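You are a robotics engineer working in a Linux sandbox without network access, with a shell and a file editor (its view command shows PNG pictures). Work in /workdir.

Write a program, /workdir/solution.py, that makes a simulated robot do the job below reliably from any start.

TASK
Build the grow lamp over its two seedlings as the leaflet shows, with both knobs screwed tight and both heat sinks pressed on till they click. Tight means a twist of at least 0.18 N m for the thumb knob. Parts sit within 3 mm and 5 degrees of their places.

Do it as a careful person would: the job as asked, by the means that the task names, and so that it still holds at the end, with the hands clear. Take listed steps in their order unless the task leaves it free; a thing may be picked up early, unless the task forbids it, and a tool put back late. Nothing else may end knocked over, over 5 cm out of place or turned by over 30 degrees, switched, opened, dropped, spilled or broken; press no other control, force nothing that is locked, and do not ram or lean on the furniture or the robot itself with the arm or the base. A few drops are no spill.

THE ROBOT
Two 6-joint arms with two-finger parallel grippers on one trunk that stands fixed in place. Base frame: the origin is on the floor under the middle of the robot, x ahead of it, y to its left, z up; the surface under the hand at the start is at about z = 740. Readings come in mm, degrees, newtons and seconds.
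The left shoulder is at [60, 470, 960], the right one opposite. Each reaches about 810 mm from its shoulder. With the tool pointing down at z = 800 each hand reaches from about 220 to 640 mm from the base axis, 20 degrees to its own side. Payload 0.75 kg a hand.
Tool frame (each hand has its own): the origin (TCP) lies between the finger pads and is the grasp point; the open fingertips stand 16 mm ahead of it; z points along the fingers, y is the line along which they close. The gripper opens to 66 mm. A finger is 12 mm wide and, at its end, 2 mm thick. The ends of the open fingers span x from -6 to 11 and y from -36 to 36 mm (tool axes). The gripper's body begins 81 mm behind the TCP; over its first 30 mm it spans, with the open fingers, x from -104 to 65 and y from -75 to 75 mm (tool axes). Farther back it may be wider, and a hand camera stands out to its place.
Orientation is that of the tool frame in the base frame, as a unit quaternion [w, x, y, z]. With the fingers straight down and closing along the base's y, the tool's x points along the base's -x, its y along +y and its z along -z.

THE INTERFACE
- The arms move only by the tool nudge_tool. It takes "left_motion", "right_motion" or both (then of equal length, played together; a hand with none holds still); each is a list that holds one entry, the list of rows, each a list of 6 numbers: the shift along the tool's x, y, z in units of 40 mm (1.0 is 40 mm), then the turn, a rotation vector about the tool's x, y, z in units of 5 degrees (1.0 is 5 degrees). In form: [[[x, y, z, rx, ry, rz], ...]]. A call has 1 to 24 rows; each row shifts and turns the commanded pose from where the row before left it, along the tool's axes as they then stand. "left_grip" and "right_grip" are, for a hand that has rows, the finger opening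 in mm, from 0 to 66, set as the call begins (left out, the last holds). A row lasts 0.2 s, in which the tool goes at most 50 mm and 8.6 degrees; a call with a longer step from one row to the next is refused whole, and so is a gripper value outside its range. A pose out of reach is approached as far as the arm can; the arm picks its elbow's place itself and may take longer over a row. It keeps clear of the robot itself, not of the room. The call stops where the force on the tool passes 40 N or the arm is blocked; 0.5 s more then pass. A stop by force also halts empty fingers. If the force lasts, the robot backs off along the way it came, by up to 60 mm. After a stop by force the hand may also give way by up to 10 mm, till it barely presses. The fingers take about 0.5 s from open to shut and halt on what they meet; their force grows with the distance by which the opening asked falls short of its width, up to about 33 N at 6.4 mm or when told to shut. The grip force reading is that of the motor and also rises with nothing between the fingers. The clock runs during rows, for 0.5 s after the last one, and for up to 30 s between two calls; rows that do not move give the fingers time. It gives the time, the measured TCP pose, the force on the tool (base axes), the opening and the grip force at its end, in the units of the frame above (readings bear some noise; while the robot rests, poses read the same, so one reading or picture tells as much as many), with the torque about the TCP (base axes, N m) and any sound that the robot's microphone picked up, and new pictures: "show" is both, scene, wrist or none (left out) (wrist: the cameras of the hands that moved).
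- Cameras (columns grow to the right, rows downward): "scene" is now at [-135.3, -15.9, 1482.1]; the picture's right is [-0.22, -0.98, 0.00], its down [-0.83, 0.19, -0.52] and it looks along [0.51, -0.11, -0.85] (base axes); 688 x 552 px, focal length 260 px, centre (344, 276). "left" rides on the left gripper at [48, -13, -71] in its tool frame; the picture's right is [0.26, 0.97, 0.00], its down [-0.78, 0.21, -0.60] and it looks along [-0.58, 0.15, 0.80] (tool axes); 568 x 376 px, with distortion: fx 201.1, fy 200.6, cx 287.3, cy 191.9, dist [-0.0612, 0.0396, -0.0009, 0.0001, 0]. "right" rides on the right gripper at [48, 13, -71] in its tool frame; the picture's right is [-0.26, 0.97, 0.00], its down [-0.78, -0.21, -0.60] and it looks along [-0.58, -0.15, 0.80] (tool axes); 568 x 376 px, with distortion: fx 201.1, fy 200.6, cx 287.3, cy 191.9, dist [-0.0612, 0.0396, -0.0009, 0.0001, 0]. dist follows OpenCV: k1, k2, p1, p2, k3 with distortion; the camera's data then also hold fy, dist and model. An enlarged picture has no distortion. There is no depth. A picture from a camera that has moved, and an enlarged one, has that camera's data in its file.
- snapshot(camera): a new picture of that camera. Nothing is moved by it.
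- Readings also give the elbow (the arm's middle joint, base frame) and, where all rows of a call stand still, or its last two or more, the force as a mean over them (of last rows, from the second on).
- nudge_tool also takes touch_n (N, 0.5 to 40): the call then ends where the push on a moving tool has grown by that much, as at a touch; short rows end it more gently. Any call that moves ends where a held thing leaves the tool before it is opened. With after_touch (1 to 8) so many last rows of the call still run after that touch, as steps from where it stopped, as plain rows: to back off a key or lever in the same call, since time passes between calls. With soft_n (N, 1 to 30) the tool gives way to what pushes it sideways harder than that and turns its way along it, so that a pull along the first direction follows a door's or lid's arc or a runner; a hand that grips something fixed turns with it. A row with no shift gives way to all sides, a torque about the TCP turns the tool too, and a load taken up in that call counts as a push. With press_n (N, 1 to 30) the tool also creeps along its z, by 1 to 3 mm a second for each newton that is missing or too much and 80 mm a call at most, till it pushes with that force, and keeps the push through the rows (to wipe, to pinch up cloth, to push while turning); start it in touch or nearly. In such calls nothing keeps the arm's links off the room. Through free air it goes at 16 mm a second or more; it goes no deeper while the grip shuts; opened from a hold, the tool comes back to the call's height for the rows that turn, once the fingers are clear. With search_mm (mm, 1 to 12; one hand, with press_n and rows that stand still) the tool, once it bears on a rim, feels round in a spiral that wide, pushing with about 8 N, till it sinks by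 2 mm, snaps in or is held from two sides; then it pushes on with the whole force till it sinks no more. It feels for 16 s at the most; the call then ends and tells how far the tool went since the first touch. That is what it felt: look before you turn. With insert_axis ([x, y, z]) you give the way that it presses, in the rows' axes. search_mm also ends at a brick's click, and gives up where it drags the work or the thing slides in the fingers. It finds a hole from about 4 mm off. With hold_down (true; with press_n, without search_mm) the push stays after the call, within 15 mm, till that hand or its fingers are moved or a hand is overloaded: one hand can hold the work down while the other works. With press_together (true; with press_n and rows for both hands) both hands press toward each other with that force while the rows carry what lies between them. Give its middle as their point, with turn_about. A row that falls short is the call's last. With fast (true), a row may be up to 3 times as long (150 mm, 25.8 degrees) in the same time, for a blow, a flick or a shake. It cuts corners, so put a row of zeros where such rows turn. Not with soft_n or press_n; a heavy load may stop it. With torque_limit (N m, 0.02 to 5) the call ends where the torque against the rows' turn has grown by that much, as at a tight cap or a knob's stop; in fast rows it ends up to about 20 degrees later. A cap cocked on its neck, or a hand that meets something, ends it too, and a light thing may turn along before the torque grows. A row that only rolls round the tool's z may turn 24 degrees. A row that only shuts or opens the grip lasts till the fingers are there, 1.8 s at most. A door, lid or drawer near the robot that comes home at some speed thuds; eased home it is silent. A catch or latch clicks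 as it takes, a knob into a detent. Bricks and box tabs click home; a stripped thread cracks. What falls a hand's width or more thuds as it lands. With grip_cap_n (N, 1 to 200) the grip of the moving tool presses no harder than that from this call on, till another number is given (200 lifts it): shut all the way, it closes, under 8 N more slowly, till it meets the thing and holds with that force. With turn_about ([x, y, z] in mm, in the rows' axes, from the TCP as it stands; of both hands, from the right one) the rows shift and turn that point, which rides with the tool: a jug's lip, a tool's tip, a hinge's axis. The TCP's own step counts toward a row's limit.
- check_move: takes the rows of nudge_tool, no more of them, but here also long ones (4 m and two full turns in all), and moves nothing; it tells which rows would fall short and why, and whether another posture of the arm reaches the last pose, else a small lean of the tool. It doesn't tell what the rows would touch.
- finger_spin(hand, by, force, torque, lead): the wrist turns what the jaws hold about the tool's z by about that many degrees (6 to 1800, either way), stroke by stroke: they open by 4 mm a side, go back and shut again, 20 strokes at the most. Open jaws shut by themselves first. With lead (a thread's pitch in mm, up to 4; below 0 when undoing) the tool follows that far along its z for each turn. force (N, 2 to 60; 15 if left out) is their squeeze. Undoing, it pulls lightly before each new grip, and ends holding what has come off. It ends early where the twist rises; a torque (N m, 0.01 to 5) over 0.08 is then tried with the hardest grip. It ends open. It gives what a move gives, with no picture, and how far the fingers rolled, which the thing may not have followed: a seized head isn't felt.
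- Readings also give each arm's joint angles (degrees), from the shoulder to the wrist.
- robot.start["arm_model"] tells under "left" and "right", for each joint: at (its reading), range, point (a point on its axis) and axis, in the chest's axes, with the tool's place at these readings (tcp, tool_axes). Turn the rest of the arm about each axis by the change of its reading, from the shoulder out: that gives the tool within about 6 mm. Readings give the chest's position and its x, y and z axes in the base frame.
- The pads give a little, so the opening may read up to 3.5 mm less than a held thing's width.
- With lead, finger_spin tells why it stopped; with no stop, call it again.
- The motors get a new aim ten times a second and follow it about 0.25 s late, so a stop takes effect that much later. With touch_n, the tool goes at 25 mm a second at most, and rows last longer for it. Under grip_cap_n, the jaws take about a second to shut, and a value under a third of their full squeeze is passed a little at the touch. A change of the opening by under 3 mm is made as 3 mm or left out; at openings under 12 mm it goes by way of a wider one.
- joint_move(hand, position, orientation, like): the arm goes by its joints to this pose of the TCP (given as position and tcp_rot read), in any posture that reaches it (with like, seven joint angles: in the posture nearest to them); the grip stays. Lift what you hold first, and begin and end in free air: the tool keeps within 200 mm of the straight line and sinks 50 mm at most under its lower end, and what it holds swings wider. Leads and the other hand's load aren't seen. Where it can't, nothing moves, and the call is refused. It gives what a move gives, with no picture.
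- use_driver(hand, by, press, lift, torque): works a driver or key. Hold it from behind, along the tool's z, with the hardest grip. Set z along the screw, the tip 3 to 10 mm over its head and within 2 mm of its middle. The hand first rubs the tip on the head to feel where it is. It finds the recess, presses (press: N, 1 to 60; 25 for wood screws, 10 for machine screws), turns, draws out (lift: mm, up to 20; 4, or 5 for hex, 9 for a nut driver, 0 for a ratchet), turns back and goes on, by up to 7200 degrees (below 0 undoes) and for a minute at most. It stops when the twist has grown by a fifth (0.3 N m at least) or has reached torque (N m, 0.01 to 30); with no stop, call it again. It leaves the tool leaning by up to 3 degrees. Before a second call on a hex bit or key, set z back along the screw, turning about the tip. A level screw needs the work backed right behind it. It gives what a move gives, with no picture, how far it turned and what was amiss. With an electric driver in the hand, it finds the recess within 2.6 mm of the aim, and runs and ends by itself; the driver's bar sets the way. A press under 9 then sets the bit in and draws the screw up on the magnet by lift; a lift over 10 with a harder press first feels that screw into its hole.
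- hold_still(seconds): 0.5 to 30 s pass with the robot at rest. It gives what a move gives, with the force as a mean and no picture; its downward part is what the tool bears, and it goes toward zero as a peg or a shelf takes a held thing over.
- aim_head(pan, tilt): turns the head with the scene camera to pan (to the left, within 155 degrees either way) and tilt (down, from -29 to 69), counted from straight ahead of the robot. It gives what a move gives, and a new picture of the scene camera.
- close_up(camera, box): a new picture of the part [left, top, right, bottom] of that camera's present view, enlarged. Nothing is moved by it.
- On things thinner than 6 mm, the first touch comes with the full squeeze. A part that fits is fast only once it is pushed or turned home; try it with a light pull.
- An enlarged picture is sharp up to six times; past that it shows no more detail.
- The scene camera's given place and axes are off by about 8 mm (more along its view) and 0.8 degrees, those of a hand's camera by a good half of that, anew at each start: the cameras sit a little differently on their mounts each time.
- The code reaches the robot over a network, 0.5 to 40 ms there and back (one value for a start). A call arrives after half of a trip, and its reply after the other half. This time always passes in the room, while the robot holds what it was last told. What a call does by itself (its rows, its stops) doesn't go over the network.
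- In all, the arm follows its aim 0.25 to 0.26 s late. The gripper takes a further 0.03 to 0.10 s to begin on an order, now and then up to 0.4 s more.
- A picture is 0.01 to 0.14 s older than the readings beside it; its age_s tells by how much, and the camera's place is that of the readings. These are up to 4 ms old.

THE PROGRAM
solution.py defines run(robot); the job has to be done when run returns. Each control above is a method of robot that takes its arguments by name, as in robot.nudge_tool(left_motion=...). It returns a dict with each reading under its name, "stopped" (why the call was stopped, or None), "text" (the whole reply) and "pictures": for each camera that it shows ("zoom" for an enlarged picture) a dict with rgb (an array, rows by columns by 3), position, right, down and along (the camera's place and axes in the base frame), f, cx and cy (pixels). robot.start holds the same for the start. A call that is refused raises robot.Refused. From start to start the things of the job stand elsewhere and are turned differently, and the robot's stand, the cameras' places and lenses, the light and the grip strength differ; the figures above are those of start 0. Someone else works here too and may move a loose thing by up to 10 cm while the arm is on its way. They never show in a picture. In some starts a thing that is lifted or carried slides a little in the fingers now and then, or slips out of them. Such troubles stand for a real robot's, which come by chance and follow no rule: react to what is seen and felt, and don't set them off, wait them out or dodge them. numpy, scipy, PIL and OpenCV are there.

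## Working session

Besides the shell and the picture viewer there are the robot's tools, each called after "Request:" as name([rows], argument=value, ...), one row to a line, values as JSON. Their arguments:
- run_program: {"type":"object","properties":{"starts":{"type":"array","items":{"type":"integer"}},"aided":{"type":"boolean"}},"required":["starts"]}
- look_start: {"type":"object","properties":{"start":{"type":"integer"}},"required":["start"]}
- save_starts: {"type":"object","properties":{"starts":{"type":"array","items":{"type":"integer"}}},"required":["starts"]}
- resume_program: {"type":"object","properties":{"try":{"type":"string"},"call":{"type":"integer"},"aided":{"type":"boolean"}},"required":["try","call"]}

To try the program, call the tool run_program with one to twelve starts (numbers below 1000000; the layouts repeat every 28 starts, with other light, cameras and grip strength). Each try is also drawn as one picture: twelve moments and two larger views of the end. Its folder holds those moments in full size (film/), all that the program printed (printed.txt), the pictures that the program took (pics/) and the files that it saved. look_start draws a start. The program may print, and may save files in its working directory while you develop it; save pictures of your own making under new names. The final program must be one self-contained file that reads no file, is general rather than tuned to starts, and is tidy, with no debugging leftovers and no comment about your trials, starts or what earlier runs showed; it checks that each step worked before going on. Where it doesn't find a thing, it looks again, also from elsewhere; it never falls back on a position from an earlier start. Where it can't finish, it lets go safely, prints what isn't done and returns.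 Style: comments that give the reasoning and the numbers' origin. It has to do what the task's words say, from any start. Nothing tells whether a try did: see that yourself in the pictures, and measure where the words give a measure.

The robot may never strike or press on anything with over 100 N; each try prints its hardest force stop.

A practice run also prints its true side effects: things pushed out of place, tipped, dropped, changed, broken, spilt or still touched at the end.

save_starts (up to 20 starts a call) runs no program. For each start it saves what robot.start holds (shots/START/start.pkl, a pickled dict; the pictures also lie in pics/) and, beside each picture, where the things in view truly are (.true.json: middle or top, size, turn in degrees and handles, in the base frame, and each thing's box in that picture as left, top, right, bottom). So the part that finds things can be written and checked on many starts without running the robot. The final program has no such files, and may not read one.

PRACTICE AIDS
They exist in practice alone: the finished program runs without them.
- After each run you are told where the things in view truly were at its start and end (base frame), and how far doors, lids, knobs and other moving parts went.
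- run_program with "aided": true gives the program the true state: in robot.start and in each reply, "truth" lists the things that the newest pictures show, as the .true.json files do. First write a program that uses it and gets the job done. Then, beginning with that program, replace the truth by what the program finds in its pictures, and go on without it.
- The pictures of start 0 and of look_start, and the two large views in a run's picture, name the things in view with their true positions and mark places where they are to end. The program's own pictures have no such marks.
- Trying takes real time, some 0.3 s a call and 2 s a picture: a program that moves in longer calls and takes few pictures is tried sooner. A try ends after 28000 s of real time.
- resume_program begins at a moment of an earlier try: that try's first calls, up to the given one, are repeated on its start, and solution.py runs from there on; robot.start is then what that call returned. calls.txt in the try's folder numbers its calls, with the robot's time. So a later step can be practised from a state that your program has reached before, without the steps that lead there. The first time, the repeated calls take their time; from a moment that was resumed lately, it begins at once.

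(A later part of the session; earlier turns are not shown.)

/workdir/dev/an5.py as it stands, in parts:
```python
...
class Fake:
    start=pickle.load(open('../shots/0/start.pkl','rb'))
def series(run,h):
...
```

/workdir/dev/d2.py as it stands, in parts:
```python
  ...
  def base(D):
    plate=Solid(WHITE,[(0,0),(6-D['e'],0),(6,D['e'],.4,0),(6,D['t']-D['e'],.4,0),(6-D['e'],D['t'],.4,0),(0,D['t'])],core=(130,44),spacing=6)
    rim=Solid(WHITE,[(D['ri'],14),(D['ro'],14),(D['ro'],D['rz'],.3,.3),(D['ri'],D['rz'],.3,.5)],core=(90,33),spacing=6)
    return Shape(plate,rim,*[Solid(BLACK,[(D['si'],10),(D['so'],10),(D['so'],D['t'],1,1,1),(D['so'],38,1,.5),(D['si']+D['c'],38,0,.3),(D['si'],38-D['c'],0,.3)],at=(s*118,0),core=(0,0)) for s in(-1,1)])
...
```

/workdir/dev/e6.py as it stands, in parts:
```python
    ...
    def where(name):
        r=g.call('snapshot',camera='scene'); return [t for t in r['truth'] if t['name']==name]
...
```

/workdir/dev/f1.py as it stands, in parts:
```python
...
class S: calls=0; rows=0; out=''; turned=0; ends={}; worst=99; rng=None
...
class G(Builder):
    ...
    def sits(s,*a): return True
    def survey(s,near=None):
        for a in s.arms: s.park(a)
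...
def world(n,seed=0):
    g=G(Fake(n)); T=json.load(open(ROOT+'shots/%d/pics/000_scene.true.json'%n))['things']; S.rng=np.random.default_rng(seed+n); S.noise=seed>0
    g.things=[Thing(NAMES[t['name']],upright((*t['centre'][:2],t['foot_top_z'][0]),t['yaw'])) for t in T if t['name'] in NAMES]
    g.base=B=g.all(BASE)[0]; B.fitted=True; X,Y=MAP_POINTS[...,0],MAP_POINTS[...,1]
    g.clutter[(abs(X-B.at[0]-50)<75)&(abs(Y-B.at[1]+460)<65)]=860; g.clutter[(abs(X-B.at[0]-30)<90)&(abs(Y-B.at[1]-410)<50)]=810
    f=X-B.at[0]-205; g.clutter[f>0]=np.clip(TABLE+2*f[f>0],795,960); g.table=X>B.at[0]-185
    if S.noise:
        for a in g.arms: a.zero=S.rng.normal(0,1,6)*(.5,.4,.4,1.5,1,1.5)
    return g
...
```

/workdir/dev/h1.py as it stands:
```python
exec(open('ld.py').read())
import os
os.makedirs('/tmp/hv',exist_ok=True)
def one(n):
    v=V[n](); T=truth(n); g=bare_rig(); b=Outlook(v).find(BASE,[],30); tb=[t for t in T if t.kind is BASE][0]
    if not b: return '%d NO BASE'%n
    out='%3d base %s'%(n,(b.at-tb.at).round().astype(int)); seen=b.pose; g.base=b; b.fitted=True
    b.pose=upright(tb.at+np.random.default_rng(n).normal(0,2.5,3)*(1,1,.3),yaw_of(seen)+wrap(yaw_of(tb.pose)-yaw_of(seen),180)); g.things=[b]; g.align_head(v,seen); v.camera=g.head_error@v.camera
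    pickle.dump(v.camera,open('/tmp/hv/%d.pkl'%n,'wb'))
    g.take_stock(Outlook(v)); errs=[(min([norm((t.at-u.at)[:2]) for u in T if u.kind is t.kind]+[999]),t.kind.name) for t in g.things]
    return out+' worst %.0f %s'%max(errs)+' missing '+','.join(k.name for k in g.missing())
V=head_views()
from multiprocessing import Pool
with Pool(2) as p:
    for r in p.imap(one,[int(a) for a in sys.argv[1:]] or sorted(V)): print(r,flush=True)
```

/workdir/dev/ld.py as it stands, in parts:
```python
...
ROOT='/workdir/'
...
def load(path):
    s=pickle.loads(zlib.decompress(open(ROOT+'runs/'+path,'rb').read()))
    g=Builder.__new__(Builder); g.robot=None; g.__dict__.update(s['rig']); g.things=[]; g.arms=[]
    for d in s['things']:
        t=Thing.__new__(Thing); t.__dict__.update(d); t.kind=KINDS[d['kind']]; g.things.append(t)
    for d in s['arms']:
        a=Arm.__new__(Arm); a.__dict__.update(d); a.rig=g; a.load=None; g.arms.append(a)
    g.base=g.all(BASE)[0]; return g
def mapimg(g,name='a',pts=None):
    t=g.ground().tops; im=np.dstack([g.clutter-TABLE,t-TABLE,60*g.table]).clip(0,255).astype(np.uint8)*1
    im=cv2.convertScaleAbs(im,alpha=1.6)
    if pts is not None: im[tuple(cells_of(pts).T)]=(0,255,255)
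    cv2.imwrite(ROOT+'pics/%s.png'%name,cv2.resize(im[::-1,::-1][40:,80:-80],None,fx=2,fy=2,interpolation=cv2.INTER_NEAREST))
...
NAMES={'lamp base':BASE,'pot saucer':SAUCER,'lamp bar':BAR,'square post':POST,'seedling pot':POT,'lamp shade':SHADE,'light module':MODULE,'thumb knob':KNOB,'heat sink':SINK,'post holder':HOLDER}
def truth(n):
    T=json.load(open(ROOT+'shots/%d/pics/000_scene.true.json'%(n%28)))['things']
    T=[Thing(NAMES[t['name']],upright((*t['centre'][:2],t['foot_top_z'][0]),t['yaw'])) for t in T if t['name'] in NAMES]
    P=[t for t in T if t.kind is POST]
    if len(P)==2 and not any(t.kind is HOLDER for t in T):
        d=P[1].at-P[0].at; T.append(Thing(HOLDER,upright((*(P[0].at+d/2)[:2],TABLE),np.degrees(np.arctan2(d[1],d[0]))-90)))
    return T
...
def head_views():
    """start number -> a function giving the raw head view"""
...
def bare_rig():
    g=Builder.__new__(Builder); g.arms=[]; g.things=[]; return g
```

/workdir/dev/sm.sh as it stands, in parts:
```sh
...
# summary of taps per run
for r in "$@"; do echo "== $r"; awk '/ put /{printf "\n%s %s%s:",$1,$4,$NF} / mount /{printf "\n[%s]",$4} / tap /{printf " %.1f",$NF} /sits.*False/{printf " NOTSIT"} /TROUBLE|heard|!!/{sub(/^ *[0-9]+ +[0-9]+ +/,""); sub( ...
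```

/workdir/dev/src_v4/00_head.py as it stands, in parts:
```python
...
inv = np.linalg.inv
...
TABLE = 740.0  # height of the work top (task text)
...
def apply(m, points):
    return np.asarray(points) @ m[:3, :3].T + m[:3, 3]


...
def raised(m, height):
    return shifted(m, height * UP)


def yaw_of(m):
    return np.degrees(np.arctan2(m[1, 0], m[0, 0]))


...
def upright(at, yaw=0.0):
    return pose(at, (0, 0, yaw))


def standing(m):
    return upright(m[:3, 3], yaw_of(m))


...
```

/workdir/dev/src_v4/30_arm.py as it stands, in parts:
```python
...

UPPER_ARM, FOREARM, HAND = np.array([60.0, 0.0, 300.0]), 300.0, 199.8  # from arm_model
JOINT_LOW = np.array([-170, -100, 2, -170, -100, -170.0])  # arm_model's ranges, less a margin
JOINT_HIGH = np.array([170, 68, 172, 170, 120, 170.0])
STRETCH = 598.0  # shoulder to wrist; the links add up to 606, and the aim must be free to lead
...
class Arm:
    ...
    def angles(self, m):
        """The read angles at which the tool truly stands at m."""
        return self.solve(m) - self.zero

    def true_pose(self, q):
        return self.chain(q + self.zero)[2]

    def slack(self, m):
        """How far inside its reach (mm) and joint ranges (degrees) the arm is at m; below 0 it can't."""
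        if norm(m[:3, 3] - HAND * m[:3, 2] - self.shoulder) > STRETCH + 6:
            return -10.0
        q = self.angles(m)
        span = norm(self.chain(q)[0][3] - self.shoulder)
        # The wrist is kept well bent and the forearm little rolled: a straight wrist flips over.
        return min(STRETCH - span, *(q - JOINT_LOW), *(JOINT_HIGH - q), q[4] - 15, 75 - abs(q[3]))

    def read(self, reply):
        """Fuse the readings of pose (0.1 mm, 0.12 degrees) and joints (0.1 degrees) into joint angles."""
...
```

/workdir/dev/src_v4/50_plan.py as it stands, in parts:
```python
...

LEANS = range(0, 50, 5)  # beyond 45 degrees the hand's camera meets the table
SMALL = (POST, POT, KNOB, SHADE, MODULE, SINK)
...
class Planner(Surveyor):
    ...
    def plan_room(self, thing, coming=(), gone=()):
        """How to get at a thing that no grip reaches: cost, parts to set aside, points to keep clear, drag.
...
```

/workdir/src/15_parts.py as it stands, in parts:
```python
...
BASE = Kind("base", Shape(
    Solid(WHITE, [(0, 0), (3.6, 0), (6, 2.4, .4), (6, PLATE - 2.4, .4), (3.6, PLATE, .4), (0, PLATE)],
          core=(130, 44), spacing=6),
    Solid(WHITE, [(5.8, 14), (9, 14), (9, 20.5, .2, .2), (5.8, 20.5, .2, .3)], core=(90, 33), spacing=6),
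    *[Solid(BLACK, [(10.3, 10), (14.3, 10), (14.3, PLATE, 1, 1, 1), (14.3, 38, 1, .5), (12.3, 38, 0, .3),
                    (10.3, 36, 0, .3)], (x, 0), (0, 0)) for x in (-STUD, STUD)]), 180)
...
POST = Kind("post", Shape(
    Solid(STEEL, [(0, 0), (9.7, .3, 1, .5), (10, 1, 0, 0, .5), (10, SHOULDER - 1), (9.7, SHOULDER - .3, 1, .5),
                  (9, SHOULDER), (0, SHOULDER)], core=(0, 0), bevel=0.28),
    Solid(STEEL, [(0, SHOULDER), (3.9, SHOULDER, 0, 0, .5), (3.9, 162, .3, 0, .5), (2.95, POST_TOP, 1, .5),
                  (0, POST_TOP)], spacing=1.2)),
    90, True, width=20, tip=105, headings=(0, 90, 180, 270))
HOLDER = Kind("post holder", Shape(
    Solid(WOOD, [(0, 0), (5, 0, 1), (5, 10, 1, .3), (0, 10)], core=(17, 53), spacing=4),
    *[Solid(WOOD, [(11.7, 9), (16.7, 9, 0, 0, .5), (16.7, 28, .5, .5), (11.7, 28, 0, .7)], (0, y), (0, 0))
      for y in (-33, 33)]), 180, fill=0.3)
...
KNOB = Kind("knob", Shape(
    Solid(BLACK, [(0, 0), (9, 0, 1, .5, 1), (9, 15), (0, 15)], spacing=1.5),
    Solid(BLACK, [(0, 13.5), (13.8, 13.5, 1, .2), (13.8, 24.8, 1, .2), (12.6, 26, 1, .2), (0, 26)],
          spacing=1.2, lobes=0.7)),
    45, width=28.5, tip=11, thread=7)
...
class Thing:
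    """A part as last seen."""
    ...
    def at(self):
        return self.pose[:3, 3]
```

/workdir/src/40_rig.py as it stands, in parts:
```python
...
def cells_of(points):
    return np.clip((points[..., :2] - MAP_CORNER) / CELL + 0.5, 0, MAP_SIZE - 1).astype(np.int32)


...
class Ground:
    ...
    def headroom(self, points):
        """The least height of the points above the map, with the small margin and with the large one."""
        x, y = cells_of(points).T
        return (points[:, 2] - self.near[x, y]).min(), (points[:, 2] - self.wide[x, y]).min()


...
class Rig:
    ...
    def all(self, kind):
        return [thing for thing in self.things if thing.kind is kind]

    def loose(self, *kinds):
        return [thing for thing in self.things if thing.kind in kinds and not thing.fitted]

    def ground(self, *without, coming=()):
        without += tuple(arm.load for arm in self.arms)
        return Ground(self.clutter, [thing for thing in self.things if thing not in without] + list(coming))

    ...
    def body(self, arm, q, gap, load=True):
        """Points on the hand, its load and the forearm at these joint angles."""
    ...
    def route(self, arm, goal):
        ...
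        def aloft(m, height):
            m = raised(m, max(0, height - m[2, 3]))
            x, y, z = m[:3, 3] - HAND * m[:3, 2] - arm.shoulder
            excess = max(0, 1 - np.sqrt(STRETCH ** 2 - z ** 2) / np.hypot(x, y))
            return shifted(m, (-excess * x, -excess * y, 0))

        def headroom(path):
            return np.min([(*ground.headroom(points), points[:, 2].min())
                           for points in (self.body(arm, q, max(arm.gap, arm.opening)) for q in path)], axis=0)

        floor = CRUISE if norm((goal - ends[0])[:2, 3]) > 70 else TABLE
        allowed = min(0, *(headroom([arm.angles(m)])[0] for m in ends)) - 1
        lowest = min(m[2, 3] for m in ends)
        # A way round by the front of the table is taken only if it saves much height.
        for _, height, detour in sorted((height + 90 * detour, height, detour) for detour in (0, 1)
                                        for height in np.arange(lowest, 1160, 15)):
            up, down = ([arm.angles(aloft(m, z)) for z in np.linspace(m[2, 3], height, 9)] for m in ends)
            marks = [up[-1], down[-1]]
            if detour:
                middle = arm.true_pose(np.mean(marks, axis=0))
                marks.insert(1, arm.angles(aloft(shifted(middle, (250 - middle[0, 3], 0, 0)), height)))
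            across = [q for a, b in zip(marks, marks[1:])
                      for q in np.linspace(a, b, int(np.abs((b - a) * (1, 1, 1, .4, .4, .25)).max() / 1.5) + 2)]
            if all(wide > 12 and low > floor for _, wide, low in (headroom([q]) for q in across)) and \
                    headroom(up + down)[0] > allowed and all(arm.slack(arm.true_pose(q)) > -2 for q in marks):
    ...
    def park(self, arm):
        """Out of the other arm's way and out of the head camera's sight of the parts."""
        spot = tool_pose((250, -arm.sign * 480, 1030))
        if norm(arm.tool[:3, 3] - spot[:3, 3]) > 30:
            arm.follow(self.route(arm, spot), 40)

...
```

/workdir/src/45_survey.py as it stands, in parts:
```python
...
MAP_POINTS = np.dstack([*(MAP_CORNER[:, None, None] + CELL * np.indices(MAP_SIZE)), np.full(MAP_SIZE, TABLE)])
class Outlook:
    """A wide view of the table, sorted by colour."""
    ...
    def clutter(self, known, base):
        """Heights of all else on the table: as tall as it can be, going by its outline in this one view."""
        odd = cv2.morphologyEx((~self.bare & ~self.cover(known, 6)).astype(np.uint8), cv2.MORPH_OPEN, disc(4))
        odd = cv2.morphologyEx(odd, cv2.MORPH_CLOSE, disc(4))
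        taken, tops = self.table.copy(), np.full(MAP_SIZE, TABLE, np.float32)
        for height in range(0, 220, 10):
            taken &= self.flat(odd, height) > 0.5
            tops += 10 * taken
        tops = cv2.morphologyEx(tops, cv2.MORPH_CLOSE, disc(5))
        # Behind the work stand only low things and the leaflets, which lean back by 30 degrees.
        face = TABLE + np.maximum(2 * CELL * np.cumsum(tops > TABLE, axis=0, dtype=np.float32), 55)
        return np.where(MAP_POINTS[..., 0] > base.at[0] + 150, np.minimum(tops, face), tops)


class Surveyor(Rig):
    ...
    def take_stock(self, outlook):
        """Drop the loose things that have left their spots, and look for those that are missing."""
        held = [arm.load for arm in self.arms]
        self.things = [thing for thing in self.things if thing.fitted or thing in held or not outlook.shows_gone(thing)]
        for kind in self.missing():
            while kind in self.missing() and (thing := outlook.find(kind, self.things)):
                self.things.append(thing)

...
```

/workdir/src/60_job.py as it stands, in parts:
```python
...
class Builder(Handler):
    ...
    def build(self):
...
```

Request:
run_program(starts=[17,22,23,24,25,26,27])

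```text
start 17: the program ran to its end; ended at 98 s after 47 calls; force stops 0; side effects: none; picture: runs/026_start17/film.png
truly, at the start (base frame, mm): lamp base middle [455.0, 27.0, 759.0], turned -89.0 degrees; pot saucer middle [317.0, 40.0, 757.0], turned -79.0 degrees; lamp bar middle [555.0, 10.0, 747.0], turned -90.0 degrees; square post middle [550.0, 197.0, 832.0], turned -88.0 degrees; seedling pot middle [364.0, 228.0, 780.0], turned -16.0 degrees; lamp shade middle [580.0, -219.0, 762.0], turned 77.0 degrees; light module middle [552.0, 288.0, 749.0], turned 178.0 degrees; square post middle [616.0, 199.0, 832.0], turned -88.0 degrees; seedling pot middle [629.0, 281.0, 780.0], turned -35.0 degrees; lamp shade middle [455.0, -280.0, 762.0], turned 43.0 degrees; light module middle [510.0, -174.0, 749.0], turned 127.0 degrees; thumb knob middle [599.0, -330.0, 753.0], turned -153.0 degrees; heat sink middle [333.0, -123.0, 755.0], turned 85.0 degrees; thumb knob middle [412.0, -202.0, 753.0], turned 107.0 degrees; heat sink middle [323.0, -251.0, 755.0], turned -104.0 degrees; post holder middle [583.0, 198.0, 754.0], turned -88.0 degrees
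truly, at the end (base frame, mm): lamp base middle [455.0, 27.0, 759.0], turned -89.0 degrees; pot saucer middle [317.0, 40.0, 757.0], turned -79.0 degrees; lamp bar middle [555.0, 10.0, 747.0], turned -90.0 degrees; square post middle [550.0, 197.0, 832.0], turned -88.0 degrees; seedling pot middle [364.0, 228.0, 780.0], turned -16.0 degrees; lamp shade middle [580.0, -219.0, 762.0], turned 77.0 degrees; light module middle [552.0, 288.0, 749.0], turned 178.0 degrees; square post middle [616.0, 199.0, 832.0], turned -88.0 degrees; seedling pot middle [629.0, 281.0, 780.0], turned -35.0 degrees; lamp shade middle [455.0, -280.0, 762.0], turned 43.0 degrees; light module middle [510.0, -174.0, 749.0], turned 127.0 degrees; thumb knob middle [599.0, -330.0, 753.0], turned -153.0 degrees; heat sink middle [333.0, -123.0, 755.0], turned 85.0 degrees; thumb knob middle [412.0, -202.0, 753.0], turned 107.0 degrees; heat sink middle [323.0, -251.0, 755.0], turned -104.0 degrees; float keeper middle [315.0, -455.0, 747.0], turned 90.0 degrees
truly, parts that move: brown carton right bottom flap turns from 90 (shut) to 0 (open) degrees: -0 at the start, -0 to -0 on the way, -0 at the end
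doubts [] fitted 1

start 22: the program ran to its end; ended at 92 s after 46 calls; force stops 0; side effects: none; picture: runs/026_start22/film.png
truly, at the start (base frame, mm): lamp base middle [445.0, 92.0, 759.0], turned -92.0 degrees; pot saucer middle [304.0, 100.0, 757.0], turned -85.0 degrees; lamp bar middle [604.0, 91.0, 747.0], turned -90.0 degrees; square post middle [520.0, 376.0, 832.0], turned -125.0 degrees; seedling pot middle [394.0, 374.0, 780.0], turned 68.0 degrees; lamp shade middle [580.0, -238.0, 762.0], turned -90.0 degrees; light module middle [425.0, -94.0, 749.0], turned 93.0 degrees; square post middle [574.0, 338.0, 832.0], turned -125.0 degrees; seedling pot middle [305.0, 292.0, 780.0], turned -54.0 degrees; lamp shade middle [617.0, -163.0, 762.0], turned 80.0 degrees; light module middle [488.0, -162.0, 749.0], turned 19.0 degrees; thumb knob middle [363.0, -128.0, 753.0], turned -135.0 degrees; heat sink middle [283.0, -49.0, 755.0], turned -81.0 degrees; thumb knob middle [526.0, -110.0, 753.0], turned 3.0 degrees; heat sink middle [288.0, -170.0, 755.0], turned -84.0 degrees; filter cartridge middle [325.0, -302.0, 756.0], turned 90.0 degrees
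truly, at the end (base frame, mm): lamp base middle [445.0, 92.0, 759.0], turned -92.0 degrees; pot saucer middle [304.0, 100.0, 757.0], turned -85.0 degrees; lamp bar middle [604.0, 91.0, 747.0], turned -90.0 degrees; square post middle [520.0, 376.0, 832.0], turned -125.0 degrees; seedling pot middle [394.0, 374.0, 780.0], turned 68.0 degrees; lamp shade middle [580.0, -238.0, 762.0], turned -90.0 degrees; light module middle [425.0, -94.0, 749.0], turned 93.0 degrees; square post middle [574.0, 338.0, 832.0], turned -125.0 degrees; seedling pot middle [305.0, 292.0, 780.0], turned -54.0 degrees; lamp shade middle [617.0, -163.0, 762.0], turned 80.0 degrees; light module middle [488.0, -162.0, 749.0], turned 19.0 degrees; thumb knob middle [363.0, -128.0, 753.0], turned -135.0 degrees; heat sink middle [283.0, -49.0, 755.0], turned -81.0 degrees; thumb knob middle [526.0, -110.0, 753.0], turned 3.0 degrees; heat sink middle [288.0, -170.0, 755.0], turned -84.0 degrees; float ring middle [315.0, -405.0, 747.0], turned 90.0 degrees
doubts [] fitted 1

start 23: the program ran to its end; ended at 108 s after 46 calls; force stops 0; side effects: none; picture: runs/026_start23/film.png
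truly, at the start (base frame, mm): lamp base middle [445.0, 41.0, 759.0], turned -84.0 degrees; pot saucer middle [325.0, 60.0, 757.0], turned -90.0 degrees; lamp bar middle [603.0, 47.0, 747.0], turned -91.0 degrees; square post middle [547.0, 263.0, 832.0], turned -61.0 degrees; seedling pot middle [347.0, 312.0, 780.0], turned -143.0 degrees; lamp shade middle [530.0, -159.0, 762.0], turned 116.0 degrees; light module middle [338.0, 240.0, 749.0], turned 36.0 degrees; square post middle [605.0, 295.0, 832.0], turned -61.0 degrees; seedling pot middle [458.0, 343.0, 780.0], turned -21.0 degrees; lamp shade middle [626.0, -251.0, 762.0], turned -14.0 degrees; light module middle [257.0, -34.0, 749.0], turned 74.0 degrees; thumb knob middle [501.0, -234.0, 753.0], turned -90.0 degrees; heat sink middle [299.0, -101.0, 755.0], turned 125.0 degrees; thumb knob middle [419.0, -140.0, 753.0], turned -97.0 degrees; heat sink middle [391.0, -228.0, 755.0], turned -21.0 degrees; filter cartridge middle [325.0, -352.0, 756.0], turned 90.0 degrees
truly, at the end (base frame, mm): lamp base middle [445.0, 41.0, 759.0], turned -84.0 degrees; pot saucer middle [325.0, 60.0, 757.0], turned -90.0 degrees; lamp bar middle [603.0, 47.0, 747.0], turned -91.0 degrees; square post middle [547.0, 263.0, 832.0], turned -61.0 degrees; seedling pot middle [347.0, 312.0, 780.0], turned -143.0 degrees; lamp shade middle [530.0, -159.0, 762.0], turned 116.0 degrees; light module middle [338.0, 240.0, 749.0], turned 36.0 degrees; square post middle [605.0, 295.0, 832.0], turned -61.0 degrees; seedling pot middle [458.0, 343.0, 780.0], turned -21.0 degrees; lamp shade middle [626.0, -251.0, 762.0], turned -14.0 degrees; light module middle [257.0, -34.0, 749.0], turned 74.0 degrees; thumb knob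 middle [501.0, -234.0, 753.0], turned -90.0 degrees; heat sink middle [299.0, -101.0, 755.0], turned 125.0 degrees; thumb knob middle [419.0, -140.0, 753.0], turned -97.0 degrees; heat sink middle [391.0, -228.0, 755.0], turned -21.0 degrees; float ring middle [315.0, -455.0, 747.0], turned 90.0 degrees
truly, parts that move: brown carton right bottom flap turns from 90 (shut) to 0 (open) degrees: -0 at the start, -0 to -0 on the way, -0 at the end
doubts [] fitted 1

start 24: the program ran to its end; ended at 95 s after 48 calls; force stops 0; side effects: none; picture: runs/026_start24/film.png
truly, at the start (base frame, mm): lamp base middle [418.0, 112.0, 759.0], turned -90.0 degrees; pot saucer middle [297.0, 102.0, 757.0], turned -96.0 degrees; lamp bar middle [536.0, 90.0, 747.0], turned -83.0 degrees; square post middle [510.0, 299.0, 832.0], turned -92.0 degrees; seedling pot middle [290.0, 324.0, 780.0], turned -124.0 degrees; lamp shade middle [580.0, -106.0, 762.0], turned -52.0 degrees; light module middle [401.0, 290.0, 749.0], turned -172.0 degrees; square post middle [576.0, 297.0, 832.0], turned -92.0 degrees; seedling pot middle [393.0, 364.0, 780.0], turned 33.0 degrees; lamp shade middle [452.0, -222.0, 762.0], turned 17.0 degrees; light module middle [342.0, -174.0, 749.0], turned 50.0 degrees; thumb knob middle [645.0, -177.0, 753.0], turned 159.0 degrees; heat sink middle [314.0, -85.0, 755.0], turned -51.0 degrees; thumb knob middle [467.0, -96.0, 753.0], turned 148.0 degrees; heat sink middle [318.0, -248.0, 755.0], turned 89.0 degrees; post holder middle [543.0, 298.0, 754.0], turned -92.0 degrees
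truly, at the end (base frame, mm): lamp base middle [418.0, 112.0, 759.0], turned -90.0 degrees; pot saucer middle [297.0, 102.0, 757.0], turned -96.0 degrees; lamp bar middle [536.0, 90.0, 747.0], turned -83.0 degrees; square post middle [510.0, 299.0, 832.0], turned -92.0 degrees; seedling pot middle [290.0, 324.0, 780.0], turned -124.0 degrees; lamp shade middle [580.0, -106.0, 762.0], turned -52.0 degrees; light module middle [401.0, 290.0, 749.0], turned -172.0 degrees; square post middle [576.0, 297.0, 832.0], turned -92.0 degrees; seedling pot middle [393.0, 364.0, 780.0], turned 33.0 degrees; lamp shade middle [452.0, -222.0, 762.0], turned 17.0 degrees; light module middle [342.0, -174.0, 749.0], turned 50.0 degrees; thumb knob middle [645.0, -177.0, 753.0], turned 159.0 degrees; heat sink middle [314.0, -85.0, 755.0], turned -51.0 degrees; thumb knob middle [467.0, -96.0, 753.0], turned 148.0 degrees; heat sink middle [318.0, -248.0, 755.0], turned 89.0 degrees; float ring middle [315.0, -405.0, 747.0], turned 90.0 degrees
doubts [] fitted 1

start 25: the program ran to its end; ended at 94 s after 49 calls; force stops 0; side effects: none; picture: runs/026_start25/film.png
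truly, at the start (base frame, mm): lamp base middle [438.0, -152.0, 759.0], turned -90.0 degrees; pot saucer middle [325.0, -90.0, 757.0], turned -90.0 degrees; lamp bar middle [545.0, -69.0, 747.0], turned -92.0 degrees; square post middle [502.0, 118.0, 832.0], turned -95.0 degrees; seedling pot middle [502.0, 191.0, 780.0], turned 73.0 degrees; lamp shade middle [583.0, -305.0, 762.0], turned 86.0 degrees; light module middle [264.0, 66.0, 749.0], turned -175.0 degrees; square post middle [568.0, 112.0, 832.0], turned -95.0 degrees; seedling pot middle [343.0, 73.0, 780.0], turned -48.0 degrees; lamp shade middle [623.0, -420.0, 762.0], turned -122.0 degrees; light module middle [409.0, -324.0, 749.0], turned 37.0 degrees; thumb knob middle [468.0, -337.0, 753.0], turned -30.0 degrees; heat sink middle [503.0, -412.0, 755.0], turned 98.0 degrees; thumb knob middle [322.0, -397.0, 753.0], turned 49.0 degrees; heat sink middle [294.0, -262.0, 755.0], turned 176.0 degrees; post holder middle [535.0, 115.0, 754.0], turned -95.0 degrees
truly, at the end (base frame, mm): lamp base middle [438.0, -152.0, 759.0], turned -90.0 degrees; pot saucer middle [325.0, -90.0, 757.0], turned -90.0 degrees; lamp bar middle [545.0, -69.0, 747.0], turned -92.0 degrees; square post middle [502.0, 118.0, 832.0], turned -95.0 degrees; seedling pot middle [502.0, 191.0, 780.0], turned 73.0 degrees; lamp shade middle [583.0, -305.0, 762.0], turned 86.0 degrees; light module middle [264.0, 66.0, 749.0], turned -175.0 degrees; square post middle [568.0, 112.0, 832.0], turned -95.0 degrees; seedling pot middle [343.0, 73.0, 780.0], turned -48.0 degrees; lamp shade middle [623.0, -420.0, 762.0], turned -122.0 degrees; light module middle [409.0, -324.0, 749.0], turned 37.0 degrees; thumb knob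 middle [468.0, -337.0, 753.0], turned -30.0 degrees; heat sink middle [503.0, -412.0, 755.0], turned 98.0 degrees; thumb knob middle [322.0, -397.0, 753.0], turned 49.0 degrees; heat sink middle [294.0, -262.0, 755.0], turned 176.0 degrees; filter cartridge middle [325.0, -502.0, 756.0], turned 90.0 degrees
truly, parts that move: brown carton back bottom flap turns from 90 (shut) to 0 (open) degrees: 0 at the start, 0 to 0 on the way, 0 at the end
doubts [] fitted 1

start 26: the program ran to its end; ended at 92 s after 48 calls; force stops 0; side effects: none; picture: runs/026_start26/film.png
truly, at the start (base frame, mm): lamp base middle [435.0, 108.0, 759.0], turned -87.0 degrees; pot saucer middle [313.0, 110.0, 757.0], turned -91.0 degrees; lamp bar middle [541.0, 76.0, 747.0], turned -89.0 degrees; square post middle [521.0, 310.0, 832.0], turned -69.0 degrees; seedling pot middle [318.0, 379.0, 780.0], turned -116.0 degrees; lamp shade middle [403.0, -79.0, 762.0], turned 6.0 degrees; light module middle [267.0, 255.0, 749.0], turned 145.0 degrees; square post middle [583.0, 334.0, 832.0], turned -69.0 degrees; seedling pot middle [434.0, 340.0, 780.0], turned 122.0 degrees; lamp shade middle [284.0, -150.0, 762.0], turned 13.0 degrees; light module middle [414.0, -243.0, 749.0], turned -121.0 degrees; thumb knob middle [631.0, -134.0, 753.0], turned 66.0 degrees; heat sink middle [532.0, -133.0, 755.0], turned 128.0 degrees; thumb knob middle [441.0, -192.0, 753.0], turned 173.0 degrees; heat sink middle [328.0, -41.0, 755.0], turned 175.0 degrees; post holder middle [552.0, 322.0, 754.0], turned -69.0 degrees
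truly, at the end (base frame, mm): lamp base middle [435.0, 108.0, 759.0], turned -87.0 degrees; pot saucer middle [313.0, 110.0, 757.0], turned -91.0 degrees; lamp bar middle [541.0, 76.0, 747.0], turned -89.0 degrees; square post middle [521.0, 310.0, 832.0], turned -69.0 degrees; seedling pot middle [318.0, 379.0, 780.0], turned -116.0 degrees; lamp shade middle [403.0, -79.0, 762.0], turned 6.0 degrees; light module middle [267.0, 255.0, 749.0], turned 145.0 degrees; square post middle [583.0, 334.0, 832.0], turned -69.0 degrees; seedling pot middle [434.0, 340.0, 780.0], turned 122.0 degrees; lamp shade middle [284.0, -150.0, 762.0], turned 13.0 degrees; light module middle [414.0, -243.0, 749.0], turned -121.0 degrees; thumb knob middle [631.0, -134.0, 753.0], turned 66.0 degrees; heat sink middle [532.0, -133.0, 755.0], turned 128.0 degrees; thumb knob middle [441.0, -192.0, 753.0], turned 173.0 degrees; heat sink middle [328.0, -41.0, 755.0], turned 175.0 degrees; float ring middle [315.0, -405.0, 747.0], turned 90.0 degrees
doubts [] fitted 1

start 27: the program ran to its end; ended at 90 s after 47 calls; force stops 0; side effects: none; picture: runs/026_start27/film.png
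truly, at the start (base frame, mm): lamp base middle [555.0, -54.0, 759.0], turned -91.0 degrees; pot saucer middle [407.0, -51.0, 757.0], turned -87.0 degrees; lamp bar middle [682.0, -117.0, 747.0], turned -80.0 degrees; square post middle [621.0, 203.0, 832.0], turned -99.0 degrees; seedling pot middle [428.0, 153.0, 780.0], turned -32.0 degrees; lamp shade middle [737.0, -307.0, 762.0], turned 140.0 degrees; light module middle [455.0, 242.0, 749.0], turned 37.0 degrees; square post middle [686.0, 192.0, 832.0], turned -99.0 degrees; seedling pot middle [524.0, 147.0, 780.0], turned 170.0 degrees; lamp shade middle [620.0, -307.0, 762.0], turned -170.0 degrees; light module middle [526.0, -277.0, 749.0], turned 179.0 degrees; thumb knob middle [501.0, -222.0, 753.0], turned -177.0 degrees; heat sink middle [441.0, -204.0, 755.0], turned 101.0 degrees; thumb knob middle [478.0, -363.0, 753.0], turned -85.0 degrees; heat sink middle [413.0, -307.0, 755.0], turned -141.0 degrees; float ring middle [415.0, -555.0, 747.0], turned 90.0 degrees
truly, at the end (base frame, mm): lamp base middle [555.0, -54.0, 759.0], turned -91.0 degrees; pot saucer middle [407.0, -51.0, 757.0], turned -87.0 degrees; lamp bar middle [682.0, -117.0, 747.0], turned -80.0 degrees; square post middle [621.0, 203.0, 832.0], turned -99.0 degrees; seedling pot middle [428.0, 153.0, 780.0], turned -32.0 degrees; lamp shade middle [737.0, -307.0, 762.0], turned 140.0 degrees; light module middle [455.0, 242.0, 749.0], turned 37.0 degrees; square post middle [686.0, 192.0, 832.0], turned -99.0 degrees; seedling pot middle [524.0, 147.0, 780.0], turned 170.0 degrees; lamp shade middle [620.0, -307.0, 762.0], turned -170.0 degrees; light module middle [526.0, -277.0, 749.0], turned 179.0 degrees; thumb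 knob middle [501.0, -222.0, 753.0], turned -177.0 degrees; heat sink middle [441.0, -204.0, 755.0], turned 101.0 degrees; thumb knob middle [478.0, -363.0, 753.0], turned -85.0 degrees; heat sink middle [413.0, -307.0, 755.0], turned -141.0 degrees; filter cartridge middle [425.0, -452.0, 756.0], turned 90.0 degrees
truly, parts that move: brown carton right bottom flap turns from 90 (shut) to 0 (open) degrees: -0 at the start, -0 to -0 on the way, -0 at the end
doubts [] fitted 1
```

```bash
cd /workdir/dev; export OMP_NUM_THREADS=1; python3 h1.py 22 23 24 25 26 27; cat > h3.py <<'EOF'
exec(open('ld.py').read())
def one(n):
    v=V[n](); T=truth(n); v.camera=pickle.load(open('/tmp/hv/%d.pkl'%n,'rb')); o=Outlook(v); g=bare_rig(); g.base=[t for t in T if t.kind is BASE][0]; g.base.fitted=True; g.things=[g.base]; g.take_stock(o)
    return o.clutter(g.things,g.base),o.table
V=head_views()
from multiprocessing import Pool
with Pool(2) as p: pickle.dump(p.map(one,range(28)),open('clutter28.pkl','wb'))
EOF
python3 h3.py; python3 - <<'EOF'
s=open('f1.py').read()
a=s.index("    g.things=[Thing(NAMES"); b=s.index("    if S.noise:\n        for a in g.arms: a.zero")
s=s[:a]+'''    g.things=[Thing(NAMES[t['name']],upright((*t['centre'][:2],t['foot_top_z'][0]),t['yaw'])) for t in T if t['name'] in NAMES]
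    if not g.all(HOLDER):
        P=g.all(POST); d=P[1].at-P[0].at; g.things.append(Thing(HOLDER,upright((*(P[0].at+d/2)[:2],TABLE),np.degrees(np.arctan2(d[1],d[0]))-90)))
    g.base=B=g.all(BASE)[0]; B.fitted=True; g.clutter,g.table=pickle.load(open(ROOT+'dev/clutter28.pkl','rb'))[n]
'''+s[b:]
s=s.replace("def survey(s,near=None)","def survey(s,near)")
open('f1.py','w').write(s)
EOF
(python3 f1.py 1 $(seq 0 2 27) > /tmp/a.txt & python3 f1.py 1 $(seq 1 2 27) > /tmp/b.txt; wait) 2>&1; cat /tmp/a.txt /tmp/b.txt | grep -E "XXX|Mishap|slack|drag" | cut -c1-330
```

```text
 22 base [  1 -22   5] worst 8 pot missing 
 23 base [-21  -6  -9] worst 7 shade missing 
 24 base [-2  8  5] worst 4 knob missing 
 25 base [-4  0 -5] worst 4 pot missing 
 26 base [-9  4  0] worst 10 knob missing 
 27 base [-14 -11  -8] worst 6 shade missing 
14 sau:l0 pot:l5 pot:l0? pot:l15 drag:l30 pos:l30 pos:l0 bar:l15@90? bar:l15@115 kno:r35/186 kno:r15> kno:l0/112 sha:r40 sha:r0> sha:l0 mod:l10 mod:l0 sin:l30 press:l10 sin:l30? sin:l25 press:l0 | 637 calls 4125 rows 22s
20 sau:l20 pot:l25 pos:l5> pot:l20 drag:l30 pos:r0 pos:l0 bar:l10@90 kno:r0/112 kno:r40> kno:l0/112 sha:r15 sha:r35 mod:r15 mod:l10 sin:r15 press:r15 sin:r35? sin:r35 press:l10 | 570 calls 3809 rows 24s
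22 sau:l0 pot:l0 pot:l0 mod:r0> pos:l25? pos:l25 pos:l0? pos:l0 bar:l10@115? drag:l90 bar:l0? bar:l5 kno:r10/186 kno:r0> kno:l0/112 sha:r20 sha:r45 mod:l5 mod:r0> mod:l0 sin:l5 press:l5 sin:l25? sin:l30 press:l0 | 661 calls 4347 rows 30s
Mishap: no grip reaches the knob
21 sau:r0 pot:l0 pos:l0> pot:l20 sin:r0? sin:r0> pos:r0 pos:l0 bar:l25@30 kno:r0/112 XXX | 289 calls 1896 rows 23s
27 sau:r20 pot:r40 pot:l30 sha:r0> drag:r130 kno:r0> pos:l15? pos:l20> pos:r5 pos:l35? pos:l35 bar:r35 kno:r5/186 kno:r0> kno:l35/186 sha:r15 sha:r35 mod:r20 mod:l35 sin:r15 press:r15 sin:r0> sin:r35 press:r35 | 757 calls 4943 rows 36s
```

```bash
cd /workdir/dev; export OMP_NUM_THREADS=1; cat > x9.py <<'EOF'
exec(open('f1.py').read().split("if __name__")[0])
g=world(21,1); k=max(g.all(KNOB),key=lambda t:t.at[0]); arm=g.arms[0]; print(k.at)
for name,gr in (('bare',g.ground(k,*g.loose(*SMALL))),):
    for grip in itertools.product(KNOB.headings,LEANS,(0,)):
        tool=standing(k.pose)@KNOB.grip(*grip)
        if arm.slack(tool)>-3:
            pts=g.body(arm,arm.angles(tool),KNOB.opening,False); x,y=cells_of(pts).T; h=pts[:,2]-gr.near[x,y]; i=h.argmin()
            print(name,grip,'%.0f'%yaw_of(tool),'%.1f %.1f'%(arm.slack(tool),arm.slack(raised(tool,KNOB.hover))),'%.0f'%h[i],pts[i],apply(inv(tool),pts[i]),g.clutter[x[i],y[i]])
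print(g.plan_room(k)[:2])
exec(open('ld.py').read().split('def mapimg')[1].split('def outlook')[0].join(['def mapimg',''])); mapimg(g)
v=pickle.load(open('../runs/025_start21/stock_1.pkl','rb')); im=cv2.imdecode(v['rgb'],1)[...,::-1]; cv2.imwrite('../pics/a.png',np.vstack([cv2.imread('../pics/a.png')[100:520],cv2.resize(im[200:900,600:1880],(960,525))]))
EOF
python3 x9.py
```

```text
[ 744. -218.  740.]
bare (45, 45, 0) -166 -1.2 2.0 10 [ 749.5 -241.6  749.9] [  7.5 -24.3  16. ] 740.0
bare (60, 45, 0) -151 -1.6 1.7 -39 [ 488.6 -372.5  921.3] [  97.   -11.3 -315.8] 740.0
(inf,)
```

View /workdir/pics/a.png

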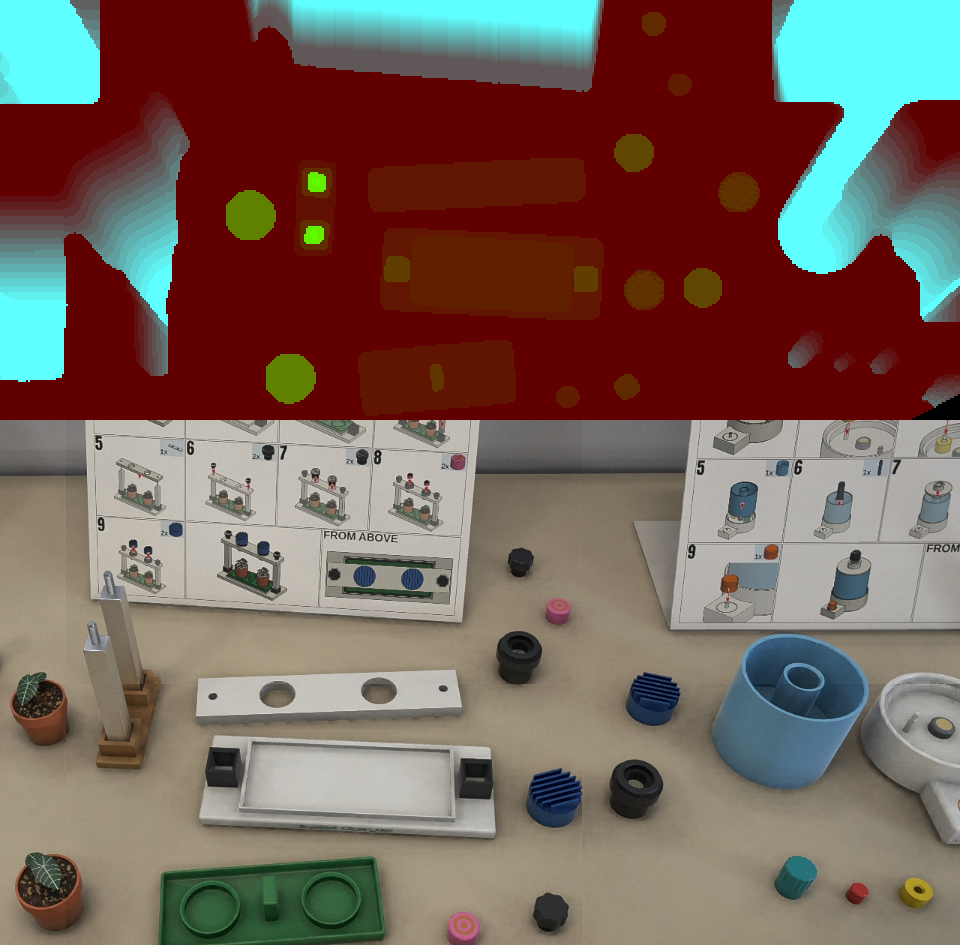

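```bash
cd /workdir; python3 - <<'EOF'
p='src/50_plan.py'; s=open(p).read()
s=s.replace("LEANS = range(0, 50, 5)  # beyond 45 degrees the hand's camera meets the table","LEANS = range(0, 55, 5)  # beyond 50 degrees the hand's camera meets the table")
open(p,'w').write(s)
EOF
cd dev; export OMP_NUM_THREADS=1; python3 f1.py 1 21 | cut -c1-330; (python3 f1.py 2 $(seq 0 2 27) > /tmp/a.txt & python3 f1.py 2 $(seq 1 2 27) > /tmp/b.txt; wait) 2>&1; cat /tmp/a.txt /tmp/b.txt | grep -E "XXX|Mishap|slack|[lr]50" | cut -c1-330
```

```text
Mishap: no grip reaches the knob
21 sau:r0 pot:l0 pos:l0> pot:l20 sin:r0? sin:r0> pos:r0 pos:l0 bar:l25@30 kno:r0/112 XXX | 289 calls 1896 rows 25s
Mishap: the right arm finds no free way
 0 sau:r0 pot:r10 pot:l10 pos:l0> pos:r0 pos:l20 bar:r20@30 kno:r0/112 kno:r0> kno:l0/112 sha:r0 sha:r15 mod:r0 mod:l10 sin:r0 press:r0 sin:r20? sin:r30 XXX | 547 calls 3597 rows 25s
 4 sau:l0 pot:l0 pot:l10 pos:l15 pos:l0 bar:l10 kno:r25/186 kno:r40> kno:l0/117 sha:l35 sha:r50 mod:l5 mod:l25 sin:l0 press:l0 sin:r20> sin:l0 press:l0 | 646 calls 4170 rows 22s
12 sau:l0 pot:l15 pot:l15 pos:l0> pos:r15 pos:l5 bar:l20@115 kno:r20/186 kno:r25> kno:l0/112 sha:r30 sha:r50 mod:l20 mod:r0> mod:l0 sin:r30 press:l20 sin:r0> sin:l0 press:l0 | 665 calls 4408 rows 24s
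21 sau:r0 pot:l0 pos:l0> pot:l20 sin:r0? sin:r0> pos:r0 pos:l0 bar:l25@30? bar:r20@60 kno:r0/112 sha:r0> mod:r20> kno:r50? kno:r45> kno:l0/112 sha:r0 sha:l5 mod:r0 mod:l5 sin:r0 press:r0 sin:r35 press:l5 | 610 calls 4047 rows 45s
23 sau:l0 pot:l10 pot:l0 kno:r0> pos:l35? pos:l35 pos:l0 bar:l25@115? drag:l50 bar:l25 kno:r0/112 kno:r0> kno:l0/112 sha:r15 sha:r30 mod:r10 mod:l0 sin:r10? sin:r10 press:r10 sin:r30 press:l0 | 577 calls 3802 rows 29s
```

```bash
cd /workdir/dev; export OMP_NUM_THREADS=1; cat > x9.py <<'EOF'
exec(open('f1.py').read().split("if __name__")[0])
g=world(21,1); k=max(g.all(KNOB),key=lambda t:t.at[0]); arm=g.arms[0]; print(k.at,arm.zero)
gr=g.ground(k,*g.loose(*SMALL))
for grip in itertools.product(KNOB.headings,LEANS,(0,)):
        tool=standing(k.pose)@KNOB.grip(*grip)
        if arm.slack(tool)>-3:
            pts=g.body(arm,arm.angles(tool),KNOB.opening,False); x,y=cells_of(pts).T; h=pts[:,2]-gr.near[x,y]; i=h.argmin()
            print(grip,'%.0f'%yaw_of(tool),'%.1f %.1f'%(arm.slack(tool),arm.slack(raised(tool,KNOB.hover))),'%.0f'%h[i],pts[i],apply(inv(tool),pts[i]),g.clutter[x[i],y[i]],arm.angles(tool))
g=world(0,2)
try:
    for a in g.arms: g.park(a)
    g.build()
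except RuntimeError:
    s,arm,goal=S.fail; gr=g.ground(); print(arm.name,arm.tool[:3,3],goal[:3,3],arm.q,arm.angles(goal),arm.opening,arm.gap)
    for m in (arm.tool,goal):
        for dz in (0,5,10,20,40,80):
            pts=g.body(arm,arm.angles(raised(m,dz)),max(arm.gap,arm.opening)); print(dz,'%.1f %.1f'%gr.headroom(pts),'%.1f'%arm.slack(raised(m,dz)),end=' | ')
        print()
EOF
python3 x9.py
```

```text
[ 744. -218.  740.] [-0.7 -0.5 -0.5 -0.9  1.4 -2.4]
(45, 45, 0) -166 -1.2 2.0 10 [ 749.5 -241.6  749.9] [  7.5 -24.3  16. ] 740.0 [ 22.5  69.2  42.2 -12.   23.9  19.7]
(45, 50, 0) -166 -0.5 1.4 10 [ 750.4 -241.4  749.9] [  7.5 -24.2  16. ] 740.0 [ 22.7  67.2  49.2 -21.7  14.5  29.4]
(60, 45, 0) -151 -1.6 1.7 -39 [ 488.6 -372.5  921.3] [  97.   -11.3 -315.8] 740.0 [ 18.7  69.6  41.5  18.5  25.1 -21.2]
(60, 50, 0) -151 0.4 2.9 -39 [ 482.8 -376.2  920.8] [  73.   -11.7 -328.1] 960.0 [ 18.5  67.6  48.5  30.4  16.2 -33.2]
Mishap: the right arm finds no free way
right [ 480.8 -233.7  790.9] [459.5  26.5 945.9] [  25.2   60.4   48.    13.6   98.5 -162.6] [52.2 40.5 55.9 -0.8 52.5  7.3] 0.0 47
0 30.0 -49.4 7.4 | 5 35.0 -44.4 7.5 | 10 40.0 -39.4 7.5 | 20 50.0 -29.4 7.7 | 40 70.0 -9.4 8.2 | 80 110.0 30.6 9.2 | 
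0 29.0 1.0 27.5 | 5 34.0 6.0 27.7 | 10 39.0 11.0 27.8 | 20 49.0 21.0 27.9 | 40 69.0 41.0 24.6 | 80 109.0 81.0 9.5 | 
```

```bash
cd /workdir; python3 - <<'EOF'
import pickle
m=pickle.load(open('shots/0/start.pkl','rb'))['arm_model']['right']; print(m['range'])
p='src/40_rig.py'; s=open(p).read()
s=s.replace('''        def headroom(path):
''','''        def climb(m, height):
            """Straight up from m; where the wrist would run out of its range, it stays as it is."""
            path = [arm.angles(m)]
            for z in np.linspace(m[2, 3], height, 9)[1:]:
                q = arm.angles(aloft(m, z))
                path.append(q if arm.slack(arm.true_pose(q)) > -2 else np.r_[q[:3], path[-1][3:]])
            return path

        def headroom(path):
''')
s=s.replace("up, down = ([arm.angles(aloft(m, z)) for z in np.linspace(m[2, 3], height, 9)] for m in ends)","up, down = (climb(m, height) for m in ends)")
open(p,'w').write(s)
p='src/45_survey.py'; s=open(p).read()
s=s.replace('''        # Behind the work stand only low things and the leaflets, which lean back by 30 degrees.
''','''        # Only the leaflets behind the work are tall, and they lean back by 30 degrees; what stands beside it
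        # (a tank of 100 mm at most) merely seems so where its outline runs into theirs.
''')
s=s.replace("return np.where(MAP_POINTS[..., 0] > base.at[0] + 150, np.minimum(tops, face), tops)","return np.minimum(tops, np.where(MAP_POINTS[..., 0] > base.at[0] + 150, face, TABLE + 120))")
open(p,'w').write(s)
EOF
```

```text
[[-175.0, 175.0], [-104.0, 70.0], [0.0, 0.0], [2.0, 178.0], [-175.0, 175.0], [-105.0, 126.0], [-175.0, 175.0]]
```

```bash
cd /workdir; sed -i 's/JOINT_HIGH = np.array(\[170, 68,/JOINT_HIGH = np.array([170, 69,/; s/q\[4\] - 15, 75/q[4] - 13, 75/' src/30_arm.py; cd dev; export OMP_NUM_THREADS=1; python3 h3.py; (python3 f1.py 1 21 14 9 20 27 22 23; python3 f1.py 2 0 21 14 9 20 27 ) > /tmp/a.txt & (python3 f1.py 3 21 14 9 20 27 22 23;  python3 f1.py 4 21 14 9 20 27 22) > /tmp/b.txt; wait;  cat /tmp/a.txt /tmp/b.txt | grep -E "XXX|Mishap|slack|^21" | cut -c1-330
```

```text
Still running in the background as job /tmp/bash_jobs.1000/5fb6d20800e3 (pid 7572).
```

```bash
cd /workdir; for r in 019_start5 023_start3 024_start6; do echo "== $r"; grep -n -B7 -m1 -E "slipped" runs/$r/out.txt | cut -c1-190; done; grep -l slipped runs/*/out.txt; grep -h "!!" runs/02[34]*/out.txt | sed -E 's/^ *[0-9]+ +[0-9]+ +//' | cut -c1-150 | sort | uniq -c | sort -rn | head -12
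```

```text
== 019_start5
223- 214   324     fit#71 bar 0.26 [383.58 -82.52 927.63] yaw 88.4 tilt 4.3 d [ 2.5  0.1 -2.   0.  -3.4 -0.2]
224- 214   324     fit#72 bar 0.92 [383.54 -79.13 920.29] yaw 88.5 tilt 1.2 d [-0.3 -0.  -9.3  0.1 -0.3 -0.1]
225- 215   324     fit#73 post 0.89 [437.19  37.98 753.61] yaw 89.2 tilt 0.3 d [ 2.7 -0.9 -0.5  0.1  0.  -0.1]
226- 216   324     fit#74 post 0.00 [ 431.76 -197.68  753.85] yaw 88.4 tilt 0.5 d [ 0.  0.  0. -0.  0.  0.]
227- 217   324     fit#75 post 0.00 [ 431.76 -197.68  753.85] yaw 88.4 tilt 0.5 d [ 0.  0.  0. -0.  0.  0.]
228- 217   324     find_lamp
229- 218   328       !! nudge_tool stopped in row 14 (right hand): the held thing left the tool; the commanded pose is now the measured one ['stopped in row 14 (right hand): the held thing l
230: 218   328       TROUBLE the bar slipped out of the fingers
== 023_start3
207- 167   280     line z761.5 err [ 2.  -0.7  3.4] [-0.1 -0.4  0.2] F [0.2, -1.4, 3.2] 66.0
208- 168   281     line z757.5 err [ 1.3 -0.7  3.3] [-0.2 -0.3  0.3] F [3.3, -2.4, 2.4] 66.0
209- 169   282     line z757.5 err [ 0.1 -0.9 -0.9] [-0.2 -0.1 -0.2] F [-7.6, 4.7, 3.7] 66.0
210- 170   283     grip (0, 200, 4) 51.3 32.7
211- 171   285     line z786.6 err [-1.5 -1.3 -5.4] [0.2 0.5 0. ] F [4.3, -2.1, -6.9] 51.3
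212- 171   285   put L place[432 104 894] (180,10,0)
213- 172   288     !! nudge_tool stopped in row 8 (left hand): the held thing left the tool; the commanded pose is now the measured one []
214: 172   288     TROUBLE the bar slipped out of the fingers
== 024_start6
55-  54   108   pick L saucer[315 183 740] (270,0,0)
56-  56   114     fit#42 saucer 0.85 [314.66 182.32 741.01] yaw 96.6 tilt 0.1 d [-0.3  0.2  1.   0.1 -0.1  0.2]
57-  57   116     glide 1 err [-0.2 -0.9  0.2] [ 0.2  0.1 -0.3]
58-  58   118     line z775.0 err [-0.3  0.3  0.6] [-0.  -0.1  0.1] F [0.4, -1.7, 2.6] 32.0
59-  59   119     line z771.0 err [-1.8  0.1 -0.7] [0.3 0.1 0.1] F [-1.6, 1.0, 4.0] 32.0
60-  60   120     grip (0, 200, 4) 11.0 33.1
61-  61   122     !! nudge_tool stopped in row 5 (left hand): the held thing left the tool; the commanded pose is now the measured one []
62:  61   122     TROUBLE the saucer slipped out of the fingers
runs/019_start5/out.txt
runs/023_start3/out.txt
runs/024_start0/out.txt
runs/024_start6/out.txt
     18 !! nudge_tool None ['heard: snap']
      4 !! nudge_tool None ['heard: thud']
      1 !! nudge_tool stopped in row 8 (left hand): the held thing left the tool; the commanded pose is now the measured one []
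      1 !! nudge_tool stopped in row 5 (left hand): the held thing left the tool; the commanded pose is now the measured one []
      1 !! nudge_tool stopped in row 3 (right hand): the force on the tool passed its limit at 49 N (the readings are from after the stop); the commanded pose
      1 !! nudge_tool stopped in row 3 (right hand): the force on the tool passed its limit at 42 N (the readings are from after the stop); the commanded pose
      1 !! nudge_tool stopped in row 3 (right hand): the force on the tool passed its limit at 40 N (the readings are from after the stop); the commanded pose
      1 !! nudge_tool stopped in row 15 (left hand): the held thing left the tool; the commanded pose is now the measured one ['heard: thud, thud']
      1 !! hold_still None ['heard: thud']
```

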